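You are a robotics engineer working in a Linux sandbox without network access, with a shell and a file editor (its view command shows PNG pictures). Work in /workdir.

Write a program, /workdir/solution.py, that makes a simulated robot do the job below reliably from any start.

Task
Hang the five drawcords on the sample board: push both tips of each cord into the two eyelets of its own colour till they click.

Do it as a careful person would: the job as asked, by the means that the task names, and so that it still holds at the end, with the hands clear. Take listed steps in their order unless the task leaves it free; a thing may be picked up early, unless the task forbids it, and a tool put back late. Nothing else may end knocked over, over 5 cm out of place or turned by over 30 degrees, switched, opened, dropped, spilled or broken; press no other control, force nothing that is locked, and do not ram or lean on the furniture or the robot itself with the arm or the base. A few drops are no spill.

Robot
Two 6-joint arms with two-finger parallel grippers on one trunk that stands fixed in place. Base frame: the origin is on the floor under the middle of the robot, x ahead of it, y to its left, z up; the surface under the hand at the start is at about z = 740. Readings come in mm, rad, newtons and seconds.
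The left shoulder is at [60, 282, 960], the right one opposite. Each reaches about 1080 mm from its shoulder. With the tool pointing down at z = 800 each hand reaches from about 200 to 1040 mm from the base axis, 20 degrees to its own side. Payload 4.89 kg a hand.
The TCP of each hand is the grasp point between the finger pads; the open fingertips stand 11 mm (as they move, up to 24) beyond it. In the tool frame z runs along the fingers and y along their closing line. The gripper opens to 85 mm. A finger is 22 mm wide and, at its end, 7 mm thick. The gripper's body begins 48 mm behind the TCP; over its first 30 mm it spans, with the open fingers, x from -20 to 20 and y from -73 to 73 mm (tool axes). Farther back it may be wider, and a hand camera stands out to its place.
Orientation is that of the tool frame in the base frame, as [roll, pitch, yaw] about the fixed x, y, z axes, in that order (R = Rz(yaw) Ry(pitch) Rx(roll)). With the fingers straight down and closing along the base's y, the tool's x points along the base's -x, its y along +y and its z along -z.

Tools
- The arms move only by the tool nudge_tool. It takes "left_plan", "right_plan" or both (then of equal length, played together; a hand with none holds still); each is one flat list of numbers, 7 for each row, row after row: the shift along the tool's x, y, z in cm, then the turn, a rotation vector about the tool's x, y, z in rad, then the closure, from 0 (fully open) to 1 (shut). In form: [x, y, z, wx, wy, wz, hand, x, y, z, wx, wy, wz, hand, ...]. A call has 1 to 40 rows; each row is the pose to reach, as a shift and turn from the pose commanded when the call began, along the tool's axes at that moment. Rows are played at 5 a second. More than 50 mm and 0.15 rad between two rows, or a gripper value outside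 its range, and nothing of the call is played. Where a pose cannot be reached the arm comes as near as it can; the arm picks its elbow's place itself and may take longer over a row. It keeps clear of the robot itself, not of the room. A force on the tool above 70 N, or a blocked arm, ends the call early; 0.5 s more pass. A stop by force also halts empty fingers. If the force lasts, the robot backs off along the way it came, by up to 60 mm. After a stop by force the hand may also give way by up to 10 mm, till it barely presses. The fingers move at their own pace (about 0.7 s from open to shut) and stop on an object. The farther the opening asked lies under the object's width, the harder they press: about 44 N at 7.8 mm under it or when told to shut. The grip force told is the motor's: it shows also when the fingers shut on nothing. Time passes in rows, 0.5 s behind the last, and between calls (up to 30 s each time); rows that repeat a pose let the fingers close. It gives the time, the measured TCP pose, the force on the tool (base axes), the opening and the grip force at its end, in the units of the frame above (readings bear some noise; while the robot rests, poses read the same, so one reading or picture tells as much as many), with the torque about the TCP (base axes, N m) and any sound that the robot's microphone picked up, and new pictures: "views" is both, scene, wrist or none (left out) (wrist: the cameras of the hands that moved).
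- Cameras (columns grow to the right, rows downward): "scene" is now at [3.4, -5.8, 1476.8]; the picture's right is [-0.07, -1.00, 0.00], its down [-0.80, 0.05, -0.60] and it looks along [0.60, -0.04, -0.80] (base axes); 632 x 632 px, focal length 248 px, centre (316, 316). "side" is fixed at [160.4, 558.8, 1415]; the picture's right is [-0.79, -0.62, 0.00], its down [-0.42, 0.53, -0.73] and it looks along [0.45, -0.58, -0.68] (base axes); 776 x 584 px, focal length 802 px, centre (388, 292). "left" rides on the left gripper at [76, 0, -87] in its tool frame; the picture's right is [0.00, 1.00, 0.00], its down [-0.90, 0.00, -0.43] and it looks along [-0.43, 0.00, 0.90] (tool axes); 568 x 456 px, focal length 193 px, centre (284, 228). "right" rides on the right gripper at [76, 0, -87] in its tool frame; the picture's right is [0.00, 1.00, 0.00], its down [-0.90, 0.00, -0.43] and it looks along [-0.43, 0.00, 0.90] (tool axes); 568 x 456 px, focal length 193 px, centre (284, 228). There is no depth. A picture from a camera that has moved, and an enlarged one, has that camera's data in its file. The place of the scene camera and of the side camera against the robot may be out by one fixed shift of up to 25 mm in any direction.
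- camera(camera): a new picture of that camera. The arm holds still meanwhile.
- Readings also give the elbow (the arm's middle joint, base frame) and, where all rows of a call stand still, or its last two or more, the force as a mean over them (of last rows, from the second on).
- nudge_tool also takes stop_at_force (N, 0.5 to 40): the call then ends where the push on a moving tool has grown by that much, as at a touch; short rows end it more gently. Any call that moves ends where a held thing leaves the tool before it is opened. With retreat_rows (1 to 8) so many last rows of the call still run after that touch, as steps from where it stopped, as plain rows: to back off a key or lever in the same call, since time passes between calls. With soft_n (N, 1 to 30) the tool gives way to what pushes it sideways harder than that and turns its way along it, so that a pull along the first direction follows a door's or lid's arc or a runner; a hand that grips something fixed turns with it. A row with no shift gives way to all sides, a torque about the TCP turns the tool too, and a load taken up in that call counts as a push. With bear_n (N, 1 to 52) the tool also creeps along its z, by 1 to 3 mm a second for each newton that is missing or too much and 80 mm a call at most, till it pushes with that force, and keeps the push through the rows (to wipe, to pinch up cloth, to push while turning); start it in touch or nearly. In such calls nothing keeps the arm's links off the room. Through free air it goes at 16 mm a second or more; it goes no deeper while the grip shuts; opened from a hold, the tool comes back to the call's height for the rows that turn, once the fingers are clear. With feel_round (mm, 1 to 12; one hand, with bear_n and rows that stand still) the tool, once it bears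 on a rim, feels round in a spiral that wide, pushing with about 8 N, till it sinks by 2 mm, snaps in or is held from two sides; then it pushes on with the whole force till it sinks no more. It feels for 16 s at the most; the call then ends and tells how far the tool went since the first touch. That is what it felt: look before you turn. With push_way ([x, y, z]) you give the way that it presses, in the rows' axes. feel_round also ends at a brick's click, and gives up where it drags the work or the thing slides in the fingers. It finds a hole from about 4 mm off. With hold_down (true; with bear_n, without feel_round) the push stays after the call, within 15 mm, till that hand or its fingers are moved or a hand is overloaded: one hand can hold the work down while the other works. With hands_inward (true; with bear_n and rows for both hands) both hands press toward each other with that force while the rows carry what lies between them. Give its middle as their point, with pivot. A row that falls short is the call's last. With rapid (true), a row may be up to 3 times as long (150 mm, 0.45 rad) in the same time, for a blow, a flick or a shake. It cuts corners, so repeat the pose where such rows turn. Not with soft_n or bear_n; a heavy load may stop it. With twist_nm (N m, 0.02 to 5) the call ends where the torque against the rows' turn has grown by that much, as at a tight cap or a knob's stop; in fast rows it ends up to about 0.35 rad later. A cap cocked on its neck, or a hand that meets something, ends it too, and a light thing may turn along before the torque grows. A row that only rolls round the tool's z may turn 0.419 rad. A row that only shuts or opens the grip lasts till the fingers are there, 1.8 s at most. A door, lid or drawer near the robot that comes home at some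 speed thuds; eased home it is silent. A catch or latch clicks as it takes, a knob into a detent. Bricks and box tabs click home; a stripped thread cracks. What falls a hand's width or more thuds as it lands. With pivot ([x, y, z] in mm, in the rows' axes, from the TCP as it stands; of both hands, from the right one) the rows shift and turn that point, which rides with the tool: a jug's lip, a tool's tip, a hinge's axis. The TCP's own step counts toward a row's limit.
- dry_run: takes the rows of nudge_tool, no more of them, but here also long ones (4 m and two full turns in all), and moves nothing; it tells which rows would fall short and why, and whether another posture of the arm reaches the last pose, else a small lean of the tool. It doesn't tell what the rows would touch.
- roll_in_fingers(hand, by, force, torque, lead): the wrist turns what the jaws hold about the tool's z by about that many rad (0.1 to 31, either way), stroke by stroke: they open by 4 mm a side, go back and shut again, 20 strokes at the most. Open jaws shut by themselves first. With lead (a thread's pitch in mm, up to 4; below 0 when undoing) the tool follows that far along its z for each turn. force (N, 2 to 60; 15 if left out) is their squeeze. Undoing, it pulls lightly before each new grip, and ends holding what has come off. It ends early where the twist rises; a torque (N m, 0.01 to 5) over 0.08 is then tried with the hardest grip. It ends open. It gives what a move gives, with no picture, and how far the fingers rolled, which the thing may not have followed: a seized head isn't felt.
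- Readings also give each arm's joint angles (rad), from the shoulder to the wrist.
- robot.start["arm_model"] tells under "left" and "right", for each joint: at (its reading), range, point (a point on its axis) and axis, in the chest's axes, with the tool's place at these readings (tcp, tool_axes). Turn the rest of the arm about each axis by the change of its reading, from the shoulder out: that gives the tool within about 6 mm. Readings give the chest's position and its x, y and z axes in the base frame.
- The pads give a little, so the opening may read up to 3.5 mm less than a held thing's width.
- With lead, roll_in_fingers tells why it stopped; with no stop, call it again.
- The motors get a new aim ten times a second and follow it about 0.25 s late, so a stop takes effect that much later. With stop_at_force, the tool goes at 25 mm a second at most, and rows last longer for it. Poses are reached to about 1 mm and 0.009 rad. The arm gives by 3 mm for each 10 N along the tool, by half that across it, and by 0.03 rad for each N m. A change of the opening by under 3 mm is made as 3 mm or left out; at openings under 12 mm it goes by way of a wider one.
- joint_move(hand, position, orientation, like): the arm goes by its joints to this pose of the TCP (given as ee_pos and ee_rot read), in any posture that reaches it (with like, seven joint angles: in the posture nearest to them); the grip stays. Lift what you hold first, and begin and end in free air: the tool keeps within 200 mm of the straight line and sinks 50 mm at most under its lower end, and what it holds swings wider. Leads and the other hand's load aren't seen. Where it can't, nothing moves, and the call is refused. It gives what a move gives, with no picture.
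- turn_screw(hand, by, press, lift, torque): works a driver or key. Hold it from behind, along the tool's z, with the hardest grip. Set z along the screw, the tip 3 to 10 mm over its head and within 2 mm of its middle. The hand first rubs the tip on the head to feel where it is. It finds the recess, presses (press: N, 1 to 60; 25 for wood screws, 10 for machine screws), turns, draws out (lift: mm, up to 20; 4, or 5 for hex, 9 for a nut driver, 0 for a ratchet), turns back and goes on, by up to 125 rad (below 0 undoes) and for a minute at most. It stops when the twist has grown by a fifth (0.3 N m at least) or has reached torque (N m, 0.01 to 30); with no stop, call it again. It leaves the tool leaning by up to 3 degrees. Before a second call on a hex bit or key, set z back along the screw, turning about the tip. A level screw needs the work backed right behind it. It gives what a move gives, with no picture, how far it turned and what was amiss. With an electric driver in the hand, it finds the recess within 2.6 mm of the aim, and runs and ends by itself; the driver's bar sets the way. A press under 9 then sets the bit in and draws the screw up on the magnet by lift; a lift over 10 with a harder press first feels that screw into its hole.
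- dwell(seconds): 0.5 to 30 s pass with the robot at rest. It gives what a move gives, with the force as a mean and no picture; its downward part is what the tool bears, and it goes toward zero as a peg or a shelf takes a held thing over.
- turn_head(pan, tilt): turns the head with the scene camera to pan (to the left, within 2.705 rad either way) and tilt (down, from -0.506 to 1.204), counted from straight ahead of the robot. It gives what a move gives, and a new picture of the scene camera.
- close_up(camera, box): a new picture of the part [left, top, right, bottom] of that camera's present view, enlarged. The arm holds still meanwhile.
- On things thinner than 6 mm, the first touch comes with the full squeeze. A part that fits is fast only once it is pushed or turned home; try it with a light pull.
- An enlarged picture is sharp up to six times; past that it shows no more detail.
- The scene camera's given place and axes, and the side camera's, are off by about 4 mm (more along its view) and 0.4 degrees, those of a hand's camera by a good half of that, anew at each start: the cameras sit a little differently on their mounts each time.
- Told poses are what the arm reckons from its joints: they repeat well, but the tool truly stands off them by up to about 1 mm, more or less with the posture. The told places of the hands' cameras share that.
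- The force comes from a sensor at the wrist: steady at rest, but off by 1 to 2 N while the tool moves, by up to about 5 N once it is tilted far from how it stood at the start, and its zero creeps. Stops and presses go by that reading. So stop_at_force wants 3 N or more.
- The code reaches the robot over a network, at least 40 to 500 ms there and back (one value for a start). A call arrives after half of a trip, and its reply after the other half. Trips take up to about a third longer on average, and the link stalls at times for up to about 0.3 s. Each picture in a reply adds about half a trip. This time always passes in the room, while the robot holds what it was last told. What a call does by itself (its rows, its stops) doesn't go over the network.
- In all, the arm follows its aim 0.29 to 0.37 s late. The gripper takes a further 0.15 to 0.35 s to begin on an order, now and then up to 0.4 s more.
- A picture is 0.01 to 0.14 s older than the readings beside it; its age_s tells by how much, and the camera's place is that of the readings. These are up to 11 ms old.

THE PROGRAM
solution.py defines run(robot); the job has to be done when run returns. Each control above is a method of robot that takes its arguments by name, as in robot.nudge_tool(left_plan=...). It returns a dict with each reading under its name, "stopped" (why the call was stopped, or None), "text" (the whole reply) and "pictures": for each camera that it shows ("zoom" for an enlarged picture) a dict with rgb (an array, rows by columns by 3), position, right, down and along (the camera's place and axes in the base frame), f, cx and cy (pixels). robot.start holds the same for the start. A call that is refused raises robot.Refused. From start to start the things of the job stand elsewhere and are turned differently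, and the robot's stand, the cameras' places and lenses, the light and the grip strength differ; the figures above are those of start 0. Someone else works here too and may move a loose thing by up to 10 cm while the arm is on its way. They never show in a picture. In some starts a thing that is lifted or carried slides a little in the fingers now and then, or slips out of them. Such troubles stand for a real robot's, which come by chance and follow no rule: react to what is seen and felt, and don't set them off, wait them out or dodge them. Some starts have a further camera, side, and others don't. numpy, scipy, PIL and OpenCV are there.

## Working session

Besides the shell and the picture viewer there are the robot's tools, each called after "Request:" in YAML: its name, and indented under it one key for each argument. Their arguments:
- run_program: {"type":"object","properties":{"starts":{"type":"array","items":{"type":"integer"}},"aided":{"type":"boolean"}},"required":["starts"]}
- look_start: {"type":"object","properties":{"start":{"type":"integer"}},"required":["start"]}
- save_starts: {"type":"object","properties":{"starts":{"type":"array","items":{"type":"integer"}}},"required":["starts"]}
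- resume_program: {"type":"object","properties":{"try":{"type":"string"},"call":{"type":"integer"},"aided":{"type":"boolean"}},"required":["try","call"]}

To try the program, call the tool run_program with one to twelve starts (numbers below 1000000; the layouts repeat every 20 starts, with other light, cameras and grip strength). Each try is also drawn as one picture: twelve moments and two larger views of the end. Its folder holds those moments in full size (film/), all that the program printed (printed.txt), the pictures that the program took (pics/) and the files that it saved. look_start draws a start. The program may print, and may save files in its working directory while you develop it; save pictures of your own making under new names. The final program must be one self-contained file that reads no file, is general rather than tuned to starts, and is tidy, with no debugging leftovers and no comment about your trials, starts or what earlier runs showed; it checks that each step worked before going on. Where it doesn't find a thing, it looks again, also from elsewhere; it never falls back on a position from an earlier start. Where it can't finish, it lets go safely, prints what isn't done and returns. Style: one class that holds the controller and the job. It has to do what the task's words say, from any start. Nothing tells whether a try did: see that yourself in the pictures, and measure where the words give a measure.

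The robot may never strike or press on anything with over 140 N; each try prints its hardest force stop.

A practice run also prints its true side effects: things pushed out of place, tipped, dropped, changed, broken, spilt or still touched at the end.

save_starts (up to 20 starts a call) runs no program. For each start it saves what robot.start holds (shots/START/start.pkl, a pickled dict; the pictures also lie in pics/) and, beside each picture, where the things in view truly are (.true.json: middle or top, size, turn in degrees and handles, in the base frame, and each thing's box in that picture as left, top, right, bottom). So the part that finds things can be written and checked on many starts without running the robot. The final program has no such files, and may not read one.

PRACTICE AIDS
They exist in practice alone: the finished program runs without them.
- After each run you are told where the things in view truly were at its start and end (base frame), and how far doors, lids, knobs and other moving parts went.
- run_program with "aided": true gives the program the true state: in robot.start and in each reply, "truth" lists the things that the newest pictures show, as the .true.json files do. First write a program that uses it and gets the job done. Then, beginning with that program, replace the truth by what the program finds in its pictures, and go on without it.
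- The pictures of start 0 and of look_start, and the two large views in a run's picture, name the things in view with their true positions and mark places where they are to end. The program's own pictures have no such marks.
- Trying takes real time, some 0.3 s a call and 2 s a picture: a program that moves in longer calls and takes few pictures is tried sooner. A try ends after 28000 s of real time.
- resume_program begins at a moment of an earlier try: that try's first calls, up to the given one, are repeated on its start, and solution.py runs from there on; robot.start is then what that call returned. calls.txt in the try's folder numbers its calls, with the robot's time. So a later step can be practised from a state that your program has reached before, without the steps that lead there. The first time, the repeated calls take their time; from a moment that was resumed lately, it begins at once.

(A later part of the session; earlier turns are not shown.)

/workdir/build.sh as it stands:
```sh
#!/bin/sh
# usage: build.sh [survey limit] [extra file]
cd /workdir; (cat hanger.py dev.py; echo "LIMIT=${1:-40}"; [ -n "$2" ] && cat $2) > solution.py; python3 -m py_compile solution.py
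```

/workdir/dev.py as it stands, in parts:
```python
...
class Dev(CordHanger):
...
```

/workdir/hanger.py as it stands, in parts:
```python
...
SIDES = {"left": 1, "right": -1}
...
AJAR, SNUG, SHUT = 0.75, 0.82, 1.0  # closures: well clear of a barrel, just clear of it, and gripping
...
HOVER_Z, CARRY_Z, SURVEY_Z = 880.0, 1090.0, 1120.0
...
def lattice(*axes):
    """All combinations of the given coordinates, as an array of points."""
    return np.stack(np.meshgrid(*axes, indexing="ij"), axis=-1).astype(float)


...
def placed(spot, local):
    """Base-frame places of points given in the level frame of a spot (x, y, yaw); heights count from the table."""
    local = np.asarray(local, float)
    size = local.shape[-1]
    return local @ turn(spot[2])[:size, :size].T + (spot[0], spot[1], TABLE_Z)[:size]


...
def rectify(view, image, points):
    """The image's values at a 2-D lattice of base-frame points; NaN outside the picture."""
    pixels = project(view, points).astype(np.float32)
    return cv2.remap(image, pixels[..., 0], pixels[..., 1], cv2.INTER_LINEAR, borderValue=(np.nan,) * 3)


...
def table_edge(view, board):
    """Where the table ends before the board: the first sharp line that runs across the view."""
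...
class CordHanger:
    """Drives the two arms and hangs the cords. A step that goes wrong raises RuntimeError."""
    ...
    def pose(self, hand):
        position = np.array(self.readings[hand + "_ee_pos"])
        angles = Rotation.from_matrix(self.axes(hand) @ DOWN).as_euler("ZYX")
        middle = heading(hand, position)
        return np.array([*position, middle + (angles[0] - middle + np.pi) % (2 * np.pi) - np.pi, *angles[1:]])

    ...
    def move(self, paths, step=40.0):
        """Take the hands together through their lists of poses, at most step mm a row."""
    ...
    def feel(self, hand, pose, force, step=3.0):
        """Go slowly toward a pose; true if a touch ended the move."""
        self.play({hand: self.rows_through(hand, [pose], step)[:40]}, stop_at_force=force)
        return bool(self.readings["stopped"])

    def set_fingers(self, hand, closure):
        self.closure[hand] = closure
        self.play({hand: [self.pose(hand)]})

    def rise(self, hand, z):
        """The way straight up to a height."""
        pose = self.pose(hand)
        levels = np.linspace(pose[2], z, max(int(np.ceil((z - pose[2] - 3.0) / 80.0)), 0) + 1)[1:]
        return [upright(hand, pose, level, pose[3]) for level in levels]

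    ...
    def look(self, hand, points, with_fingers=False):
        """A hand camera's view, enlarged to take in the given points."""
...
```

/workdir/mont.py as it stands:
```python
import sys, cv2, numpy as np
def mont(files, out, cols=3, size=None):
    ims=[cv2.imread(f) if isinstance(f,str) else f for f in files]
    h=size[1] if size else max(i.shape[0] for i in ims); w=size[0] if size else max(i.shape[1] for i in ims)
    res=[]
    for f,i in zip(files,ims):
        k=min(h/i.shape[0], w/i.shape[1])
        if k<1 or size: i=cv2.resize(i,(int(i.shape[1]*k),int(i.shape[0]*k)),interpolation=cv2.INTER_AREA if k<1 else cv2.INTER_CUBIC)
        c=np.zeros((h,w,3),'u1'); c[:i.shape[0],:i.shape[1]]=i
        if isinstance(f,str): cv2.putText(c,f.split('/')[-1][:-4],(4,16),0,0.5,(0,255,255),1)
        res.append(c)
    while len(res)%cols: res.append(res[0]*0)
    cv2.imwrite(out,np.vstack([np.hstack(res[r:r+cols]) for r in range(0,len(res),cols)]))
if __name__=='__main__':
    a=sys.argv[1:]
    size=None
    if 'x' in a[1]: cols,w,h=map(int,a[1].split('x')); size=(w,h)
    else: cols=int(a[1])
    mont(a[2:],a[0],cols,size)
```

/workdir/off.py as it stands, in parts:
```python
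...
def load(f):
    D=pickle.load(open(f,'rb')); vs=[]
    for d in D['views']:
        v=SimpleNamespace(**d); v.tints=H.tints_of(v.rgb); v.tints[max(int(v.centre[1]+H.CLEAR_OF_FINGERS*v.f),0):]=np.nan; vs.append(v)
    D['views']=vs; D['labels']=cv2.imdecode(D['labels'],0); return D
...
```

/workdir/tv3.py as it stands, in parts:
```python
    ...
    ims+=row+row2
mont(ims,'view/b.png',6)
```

View /workdir/view/a.png

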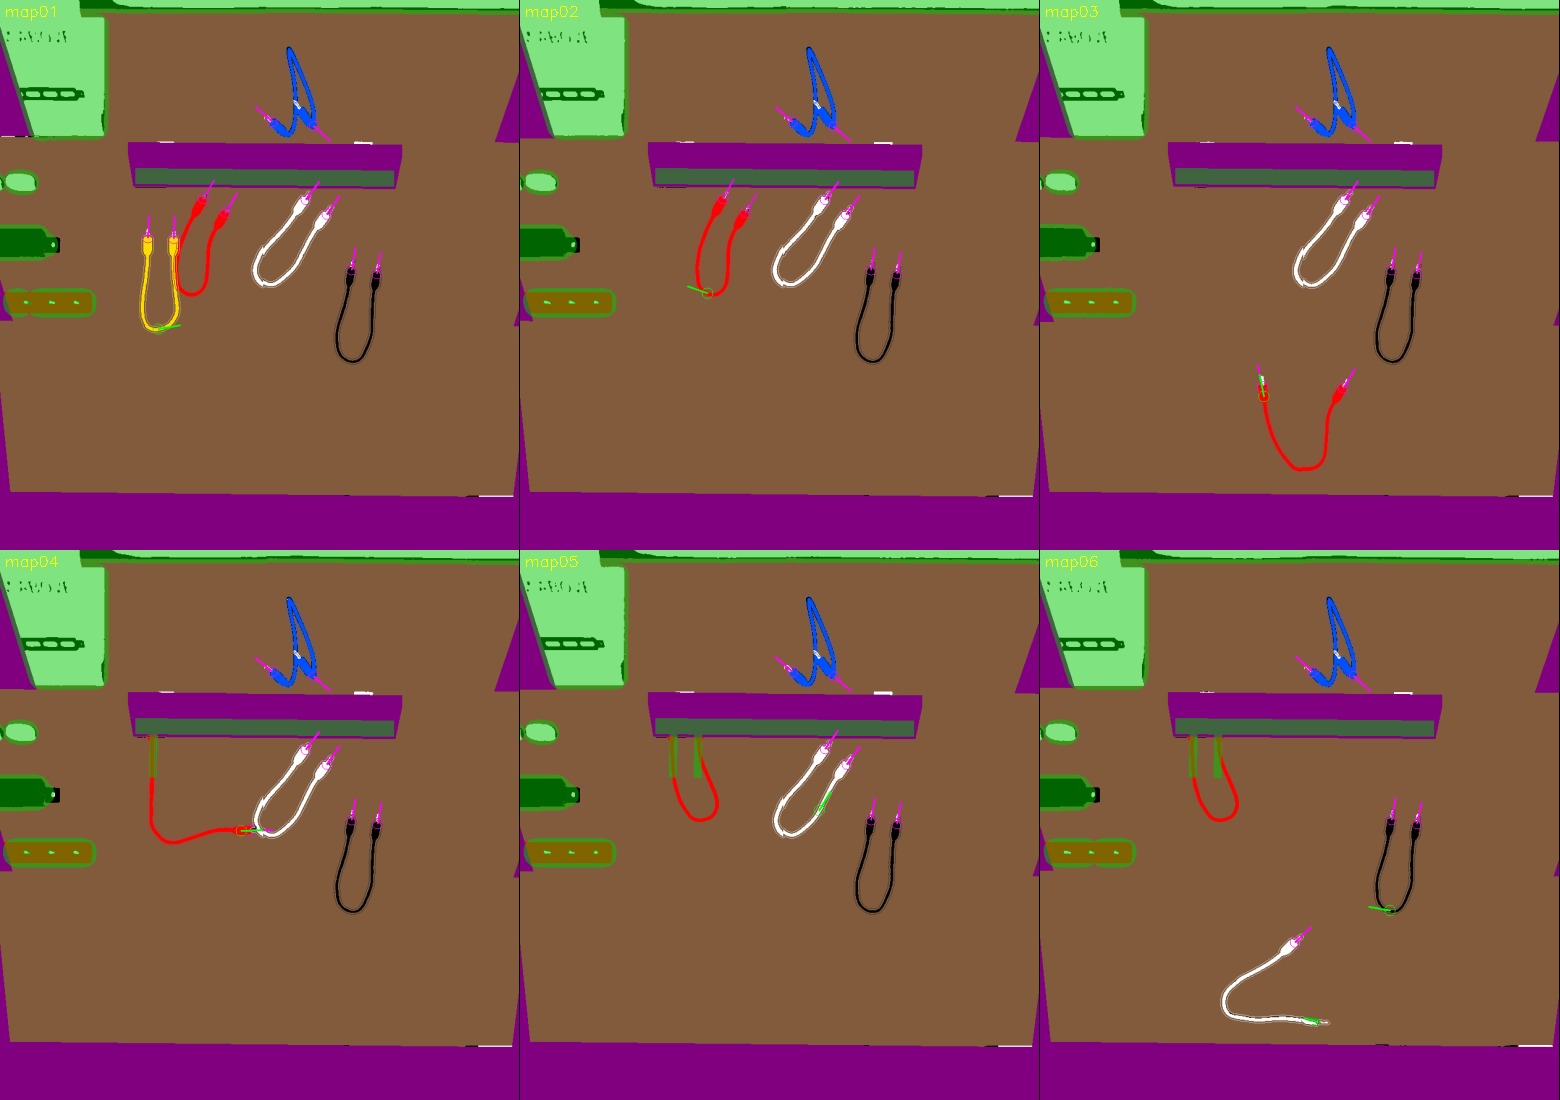

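```bash
cd /workdir; awk '/^SURVEY 1 /,/^SURVEY 2 /' runs/030_start11/log.txt | cut -c1-200 | head -18; echo;  awk '/^SURVEY 1 /,/^SURVEY 2 /' runs/030_start31/log.txt | cut -c1-200 | head -14; ls runs/030_start11/film; sed -n 18,30p runs/030_start11/calls.txt | cut -c1-150
```

```text
SURVEY 1 call 17 t 14.9 cpu 1.3 filled [] clicked 0 edge -501.0 {'red': 2395, 'yellow': 2121, 'blue': 2412, 'white': 2523, 'black': 1755}
  PICK left yellow [507.  163.   -1.4] pinch target red
    18 21.1 r 15 [ 470.1 -329.2 1121.    -0.     0.    -0. ] err [0.1 0.8 1. ] F [-0.4, -0.1, 0.0] w 85.1   
    18 21.1 l 15 [508.8  163.9  879.1   -1.4    0.     0.01] err [ 1.8  0.9 -0.9] F [-0.8, -0.8, 0.4] w 21.5   
    20 23.1 l 4 [507.6 162.1 783.7  -1.4   0.   -0. ] err [-0.4  0.1 -0.3] F [-0.6, -0.8, 1.1] w 21.5   
    21 25.4 l 9 [507.6  162.3  764.1   -1.39   0.    -0.  ] err [-0.4  0.3  6.1] F [0.3, -0.6, 1.9] w 21.5 {'stop_at_force': 4.0}  9 (left hand): the force on the tool changed by as much 
    22 26.3 l 1 [508.5  162.4  765.1   -1.4   -0.01  -0.  ] err [0.5 0.4 0. ] F [-0.1, 0.0, 0.2] w 21.5   
    23 27.6 l 1 [508.5  162.4  765.2   -1.4   -0.01  -0.  ] err [0.  0.  0.1] F [-0.1, -0.2, 0.0] w 3.7   
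  LAY [279.95 -14.28 780.1   -1.58   0.     0.  ] -0.01
    24 33.5 l 26 [518.   -18.   949.4   -1.58   0.01   0.  ] err [ 0.06 -1.45 -0.7 ] F [-0.1, -0.6, 1.0] w 3.7   
    25 36.5 l 12 [279.2  -14.2  780.6   -1.58  -0.     0.  ] err [-0.75  0.08  0.5 ] F [-0.6, -0.4, 0.7] w 3.7   
    26 38.4 l 5 [280.8  -14.6  766.    -1.58   0.    -0.01] err [ 0.85 -0.32 -0.1 ] F [-0.9, -0.9, 0.8] w 3.7 {'stop_at_force': 4.0}  
    27 39.7 l 1 [280.8  -14.6  766.1   -1.58   0.    -0.01] err [0.  0.  0.1] F [-0.8, -0.9, 0.7] w 21.5   
    28 41.1 l 4 [279.3  -14.6  880.    -1.58  -0.     0.  ] err [-1.5  0.   0. ] F [-0.3, -0.4, 0.2] w 21.5   ['heard: thud']
    29 44.6 l 14 [ 601.4   161.7  1121.8    -0.01    0.25    0.  ] err [-0.26 -0.96  1.8 ] F [-0.9, -0.8, 0.4] w 21.5   
    29 44.6 r 14 [ 597.9  -178.   1120.     -0.01    0.25   -0.  ] err [-0.51 -0.67  0.  ] F [-1.3, 0.0, 1.3] w 85.1   
    32 46.4 l 3 [ 601.7   162.4  1119.5    -0.01   -0.1    -0.  ] err [ 0.04 -0.26 -0.5 ] F [-0.6, -0.5, 0.8] w 21.5   
    32 46.4 r 3 [ 598.2  -176.8  1120.6    -0.01   -0.1     0.  ] err [-0.21  0.53  0.6 ] F [0.7, -0.9, -0.2] w 85.1   

SURVEY 1 call 17 t 20.9 cpu 1.4 filled [] clicked 0 edge -481.0 {'red': 2456, 'yellow': 2058, 'blue': 2409, 'white': 2599, 'black': 1866}
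  PICK left yellow [508.  162.   -1.4] pinch target red
    18 27.6 r 15 [ 469.5 -330.  1119.6   -0.    -0.    -0. ] err [-0.5  0.  -0.4] F [0.0, -0.2, -0.4] w 85.1   
    18 27.6 l 15 [507.6  161.6  879.3   -1.39   0.     0.  ] err [-0.4 -0.4 -0.7] F [0.1, 0.3, 0.5] w 20.7   
    20 30.4 l 4 [510.4  160.6  783.8   -1.39  -0.    -0.  ] err [ 0.4 -0.4 -0.2] F [-0.3, -0.5, -0.3] w 20.7   
    21 33.2 l 9 [510.   161.   764.    -1.39   0.    -0.  ] err [0. 0. 6.] F [-0.1, -0.6, 0.9] w 20.7 {'stop_at_force': 4.0}  9 (left hand): the force on the tool changed by as much 
    22 34.5 l 1 [510.2 160.9 765.3  -1.4  -0.   -0. ] err [ 0.2 -0.1  0.3] F [-0.4, -0.4, -0.1] w 20.7   
    23 36.4 l 1 [510.2 160.9 765.3  -1.4  -0.   -0. ] err [0. 0. 0.] F [0.1, -0.5, -0.1] w 3.7   
  LAY [326.38 134.18 780.    -1.05   0.     0.  ] 0.52
    24 42.3 l 24 [532.1  251.8  950.1   -1.05  -0.    -0.  ] err [-1.01 -0.3   0.1 ] F [-0.1, -0.8, 0.0] w 3.7   
    25 45.7 l 12 [325.9  135.4  778.8   -1.05   0.     0.  ] err [-0.48  1.22 -1.2 ] F [0.8, 0.3, 0.3] w 3.7   
    26 47.8 l 5 [326.6  134.6  766.3   -1.06   0.     0.  ] err [0.22 0.42 0.3 ] F [0.3, -0.2, 1.0] w 3.7 {'stop_at_force': 4.0}  
    27 49.5 l 1 [327.3  134.5  766.1   -1.06   0.     0.  ] err [ 0.7 -0.1 -0.2] F [0.0, -0.3, 0.7] w 21.5   
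    28 51.3 l 4 [326.7  134.1  879.9   -1.06  -0.     0.  ] err [-0.6 -0.4 -0.1] F [-0.2, -0.9, 0.2] w 21.5   
00_0s.png
01_21s.png
02_59s.png
03_86s.png
04_111s.png
05_159s.png
06_209s.png
07_295s.png
08_366s.png
09_455s.png
10_629s.png
11_694s.png
18 21.1 s nudge_tool
19 21.2 s close_up
20 23.1 s nudge_tool
21 25.4 s nudge_tool
22 26.3 s nudge_tool
23 27.6 s nudge_tool
24 33.5 s nudge_tool
25 36.5 s nudge_tool
26 38.4 s nudge_tool
27 39.7 s nudge_tool
28 41.1 s nudge_tool
29 44.6 s nudge_tool
30 44.7 s close_up
```

```bash
cd /workdir; grep -h -m1 "^SURVEY 1 " runs/0{16,23,24,30}_start*/log.txt | awk '{printf "%s ", $14}'; echo; grep -h -m1 "^BOARD" runs/0{16,23,24,30}_start*/log.txt | awk '{printf "%s ", $2}'; echo; python3 - <<'E'
from off import *
ims=[]
for d in ('runs/030_start11','runs/030_start31','runs/030_start15'):
    D=load(d+'/survey01.pkl')
    vs=[v for v in D['views']]
    row=[]
    for v in vs[-6:-4]:
        pts=H.placed(D['board'],H.lattice(np.arange(-420,-560,-0.5),np.arange(380,-380,-1.0),[0.0])[:,:,0])
        im=np.nan_to_num(H.rectify(v,v.rgb.astype('f4'),pts)).astype('u1')[:,:,::-1].copy()
        e=H.table_edge(v,D['board']); y=int((-420-e)*2); cv2.line(im,(0,y),(60,y),(0,255,0),1); cv2.putText(im,'%d'%e,(5,20),0,0.7,(0,255,255),2)
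        ims.append(im)
mont(ims,'view/b.png',2)
E
```

```text
-502.0 -499.0 -502.0 -500.0 -500.0 -499.0 -502.0 -499.0 -500.0 -498.0 -501.0 -501.0 -481.0 -502.0 -502.0 -499.0 -499.0 -503.0 -499.0 -497.0 -501.0 -501.0 -502.0 -481.0 -502.0 
[689.84 [738.76 [689.38 [689.67 [689.97 [690.97 [689.72 [689.63 [689.97 [689.88 [740.2 [688.98 [740.51 [691. [689.7 [739.57 [690.1 [689.99 [691.09 [740.04 [690.17 [740.03 [689.14 [740.64 [691.41 
```

View /workdir/view/b.png

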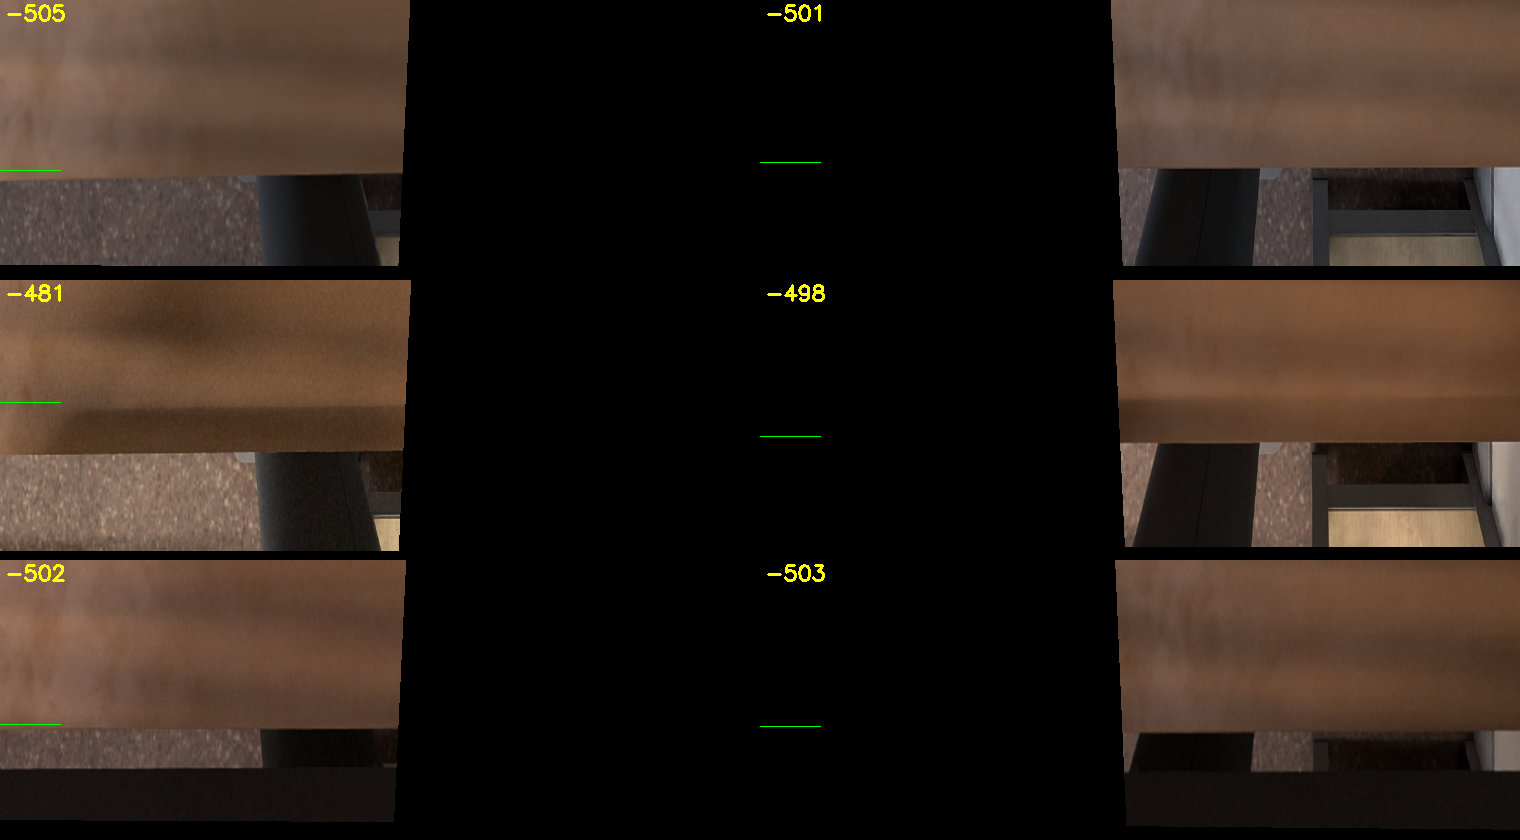

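```bash
cd /workdir; cat > exp3.py <<'E'
def run(robot):
    global LOG
    LOG=open('log.txt','w')
    st=dict(robot.start); pics={}
    for h in SIDES:
        r=robot.camera(camera=h); pics[h]=r['pictures'][h]
    st=dict(robot.dwell(seconds=0.5)); st['pictures']=pics
    class R:
        start=st
        def __getattr__(s,k): return getattr(robot,k)
    s=Dev(R()); s.closure['left']=SHUT; s.grip_z=765.1
    s.move({'right':[np.array([380.,-340.,960.,np.pi/2,-0.95,0])]})
    def w(tag):
        s.n+=1; v=CordHanger.look(s,'right',lattice([150,620],[-100,100],[740,960])); cv2.imwrite('r%02d_%s.png'%(s.n,tag),v.rgb[::-1,::-1,::-1])
    w('top'); a=s.pose('left'); b=np.array([279.95,-14.28,780.1,-1.58,0,0])
    for k in (0.25,0.5,0.75,1.0):
        s.move({'left':[a+k*(b-a)]},step=25.0); w('slant')
    s.feel('left',b-(0,0,14,0,0,0),4.0); w('down')
    s.set_fingers('left',AJAR); w('open')
    s.move({'left':s.rise('left',HOVER_Z)}); w('up')
E
./build.sh 3 exp3.py
```

```text
(no output)
```

Request:
resume_program:
  try: "runs/030_start11"
  call: 24
  aided: true

```text
start 11: the program crashed; ended at 39 s after 4 calls; force stops 0; side effects: yellow drawcord is still touched; picture: runs/031_start11/film.png
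truly, at the start (base frame, mm): red drawcord middle [622.0, 106.0, 743.0]; red cord tip middle [712.0, 94.0, 746.0], turned -121.0 degrees; red cord tip middle [691.0, 58.0, 746.0], turned -121.0 degrees; yellow drawcord middle [563.0, 161.0, 743.0]; yellow cord tip middle [650.0, 180.0, 746.0], turned -91.0 degrees; yellow cord tip middle [649.0, 138.0, 746.0], turned -91.0 degrees; blue drawcord middle [884.0, -64.0, 755.0]; blue cord tip middle [854.0, -70.0, 752.0], turned -69.0 degrees; white drawcord middle [630.0, -37.0, 743.0]; white cord tip middle [713.0, -69.0, 746.0], turned -125.0 degrees; white cord tip middle [689.0, -104.0, 746.0], turned -125.0 degrees; black drawcord middle [510.0, -155.0, 743.0]; black cord tip middle [599.0, -148.0, 746.0], turned -98.0 degrees; black cord tip middle [593.0, -189.0, 746.0], turned -98.0 degrees; large lock spring middle [550.0, 290.0, 763.0], turned -90.0 degrees; spring rack middle [550.0, 347.0, 750.0], turned -90.0 degrees
truly, at the end (base frame, mm): red drawcord middle [621.0, 105.0, 743.0]; red cord tip middle [712.0, 94.0, 746.0], turned -120.0 degrees; red cord tip middle [691.0, 58.0, 746.0], turned -121.0 degrees; yellow drawcord middle [517.0, -20.0, 876.0]; yellow cord tip middle [516.0, 19.0, 788.0], turned -91.0 degrees; yellow cord tip middle [516.0, -63.0, 794.0], turned -90.0 degrees; blue drawcord middle [884.0, -64.0, 755.0]; blue cord tip middle [854.0, -70.0, 752.0], turned -69.0 degrees; white drawcord middle [630.0, -37.0, 743.0]; white cord tip middle [713.0, -69.0, 746.0], turned -125.0 degrees; white cord tip middle [689.0, -104.0, 746.0], turned -125.0 degrees; black drawcord middle [510.0, -155.0, 743.0]; black cord tip middle [599.0, -148.0, 746.0], turned -98.0 degrees; black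 cord tip middle [593.0, -189.0, 746.0], turned -98.0 degrees; large lock spring middle [550.0, 290.0, 763.0], turned -90.0 degrees; spring rack middle [550.0, 347.0, 750.0], turned -90.0 degrees
Traceback (most recent call last):
  File "solution.py", line 1160, in run
    s.move({'right':[np.array([380.,-340.,960.,np.pi/2,-0.95,0])]})
    ~~~~~~^^^^^^^^^^^^^^^^^^^^^^^^^^^^^^^^^^^^^^^^^^^^^^^^^^^^^^^^^
  File "solution.py", line 480, in move
    raise RuntimeError(f"a move was stopped: {self.readings['stopped']}")
RuntimeError: a move was stopped: stopped in row 15 (right hand): the arm was blocked (forearm on something outside); the commanded pose is now the measured one
```

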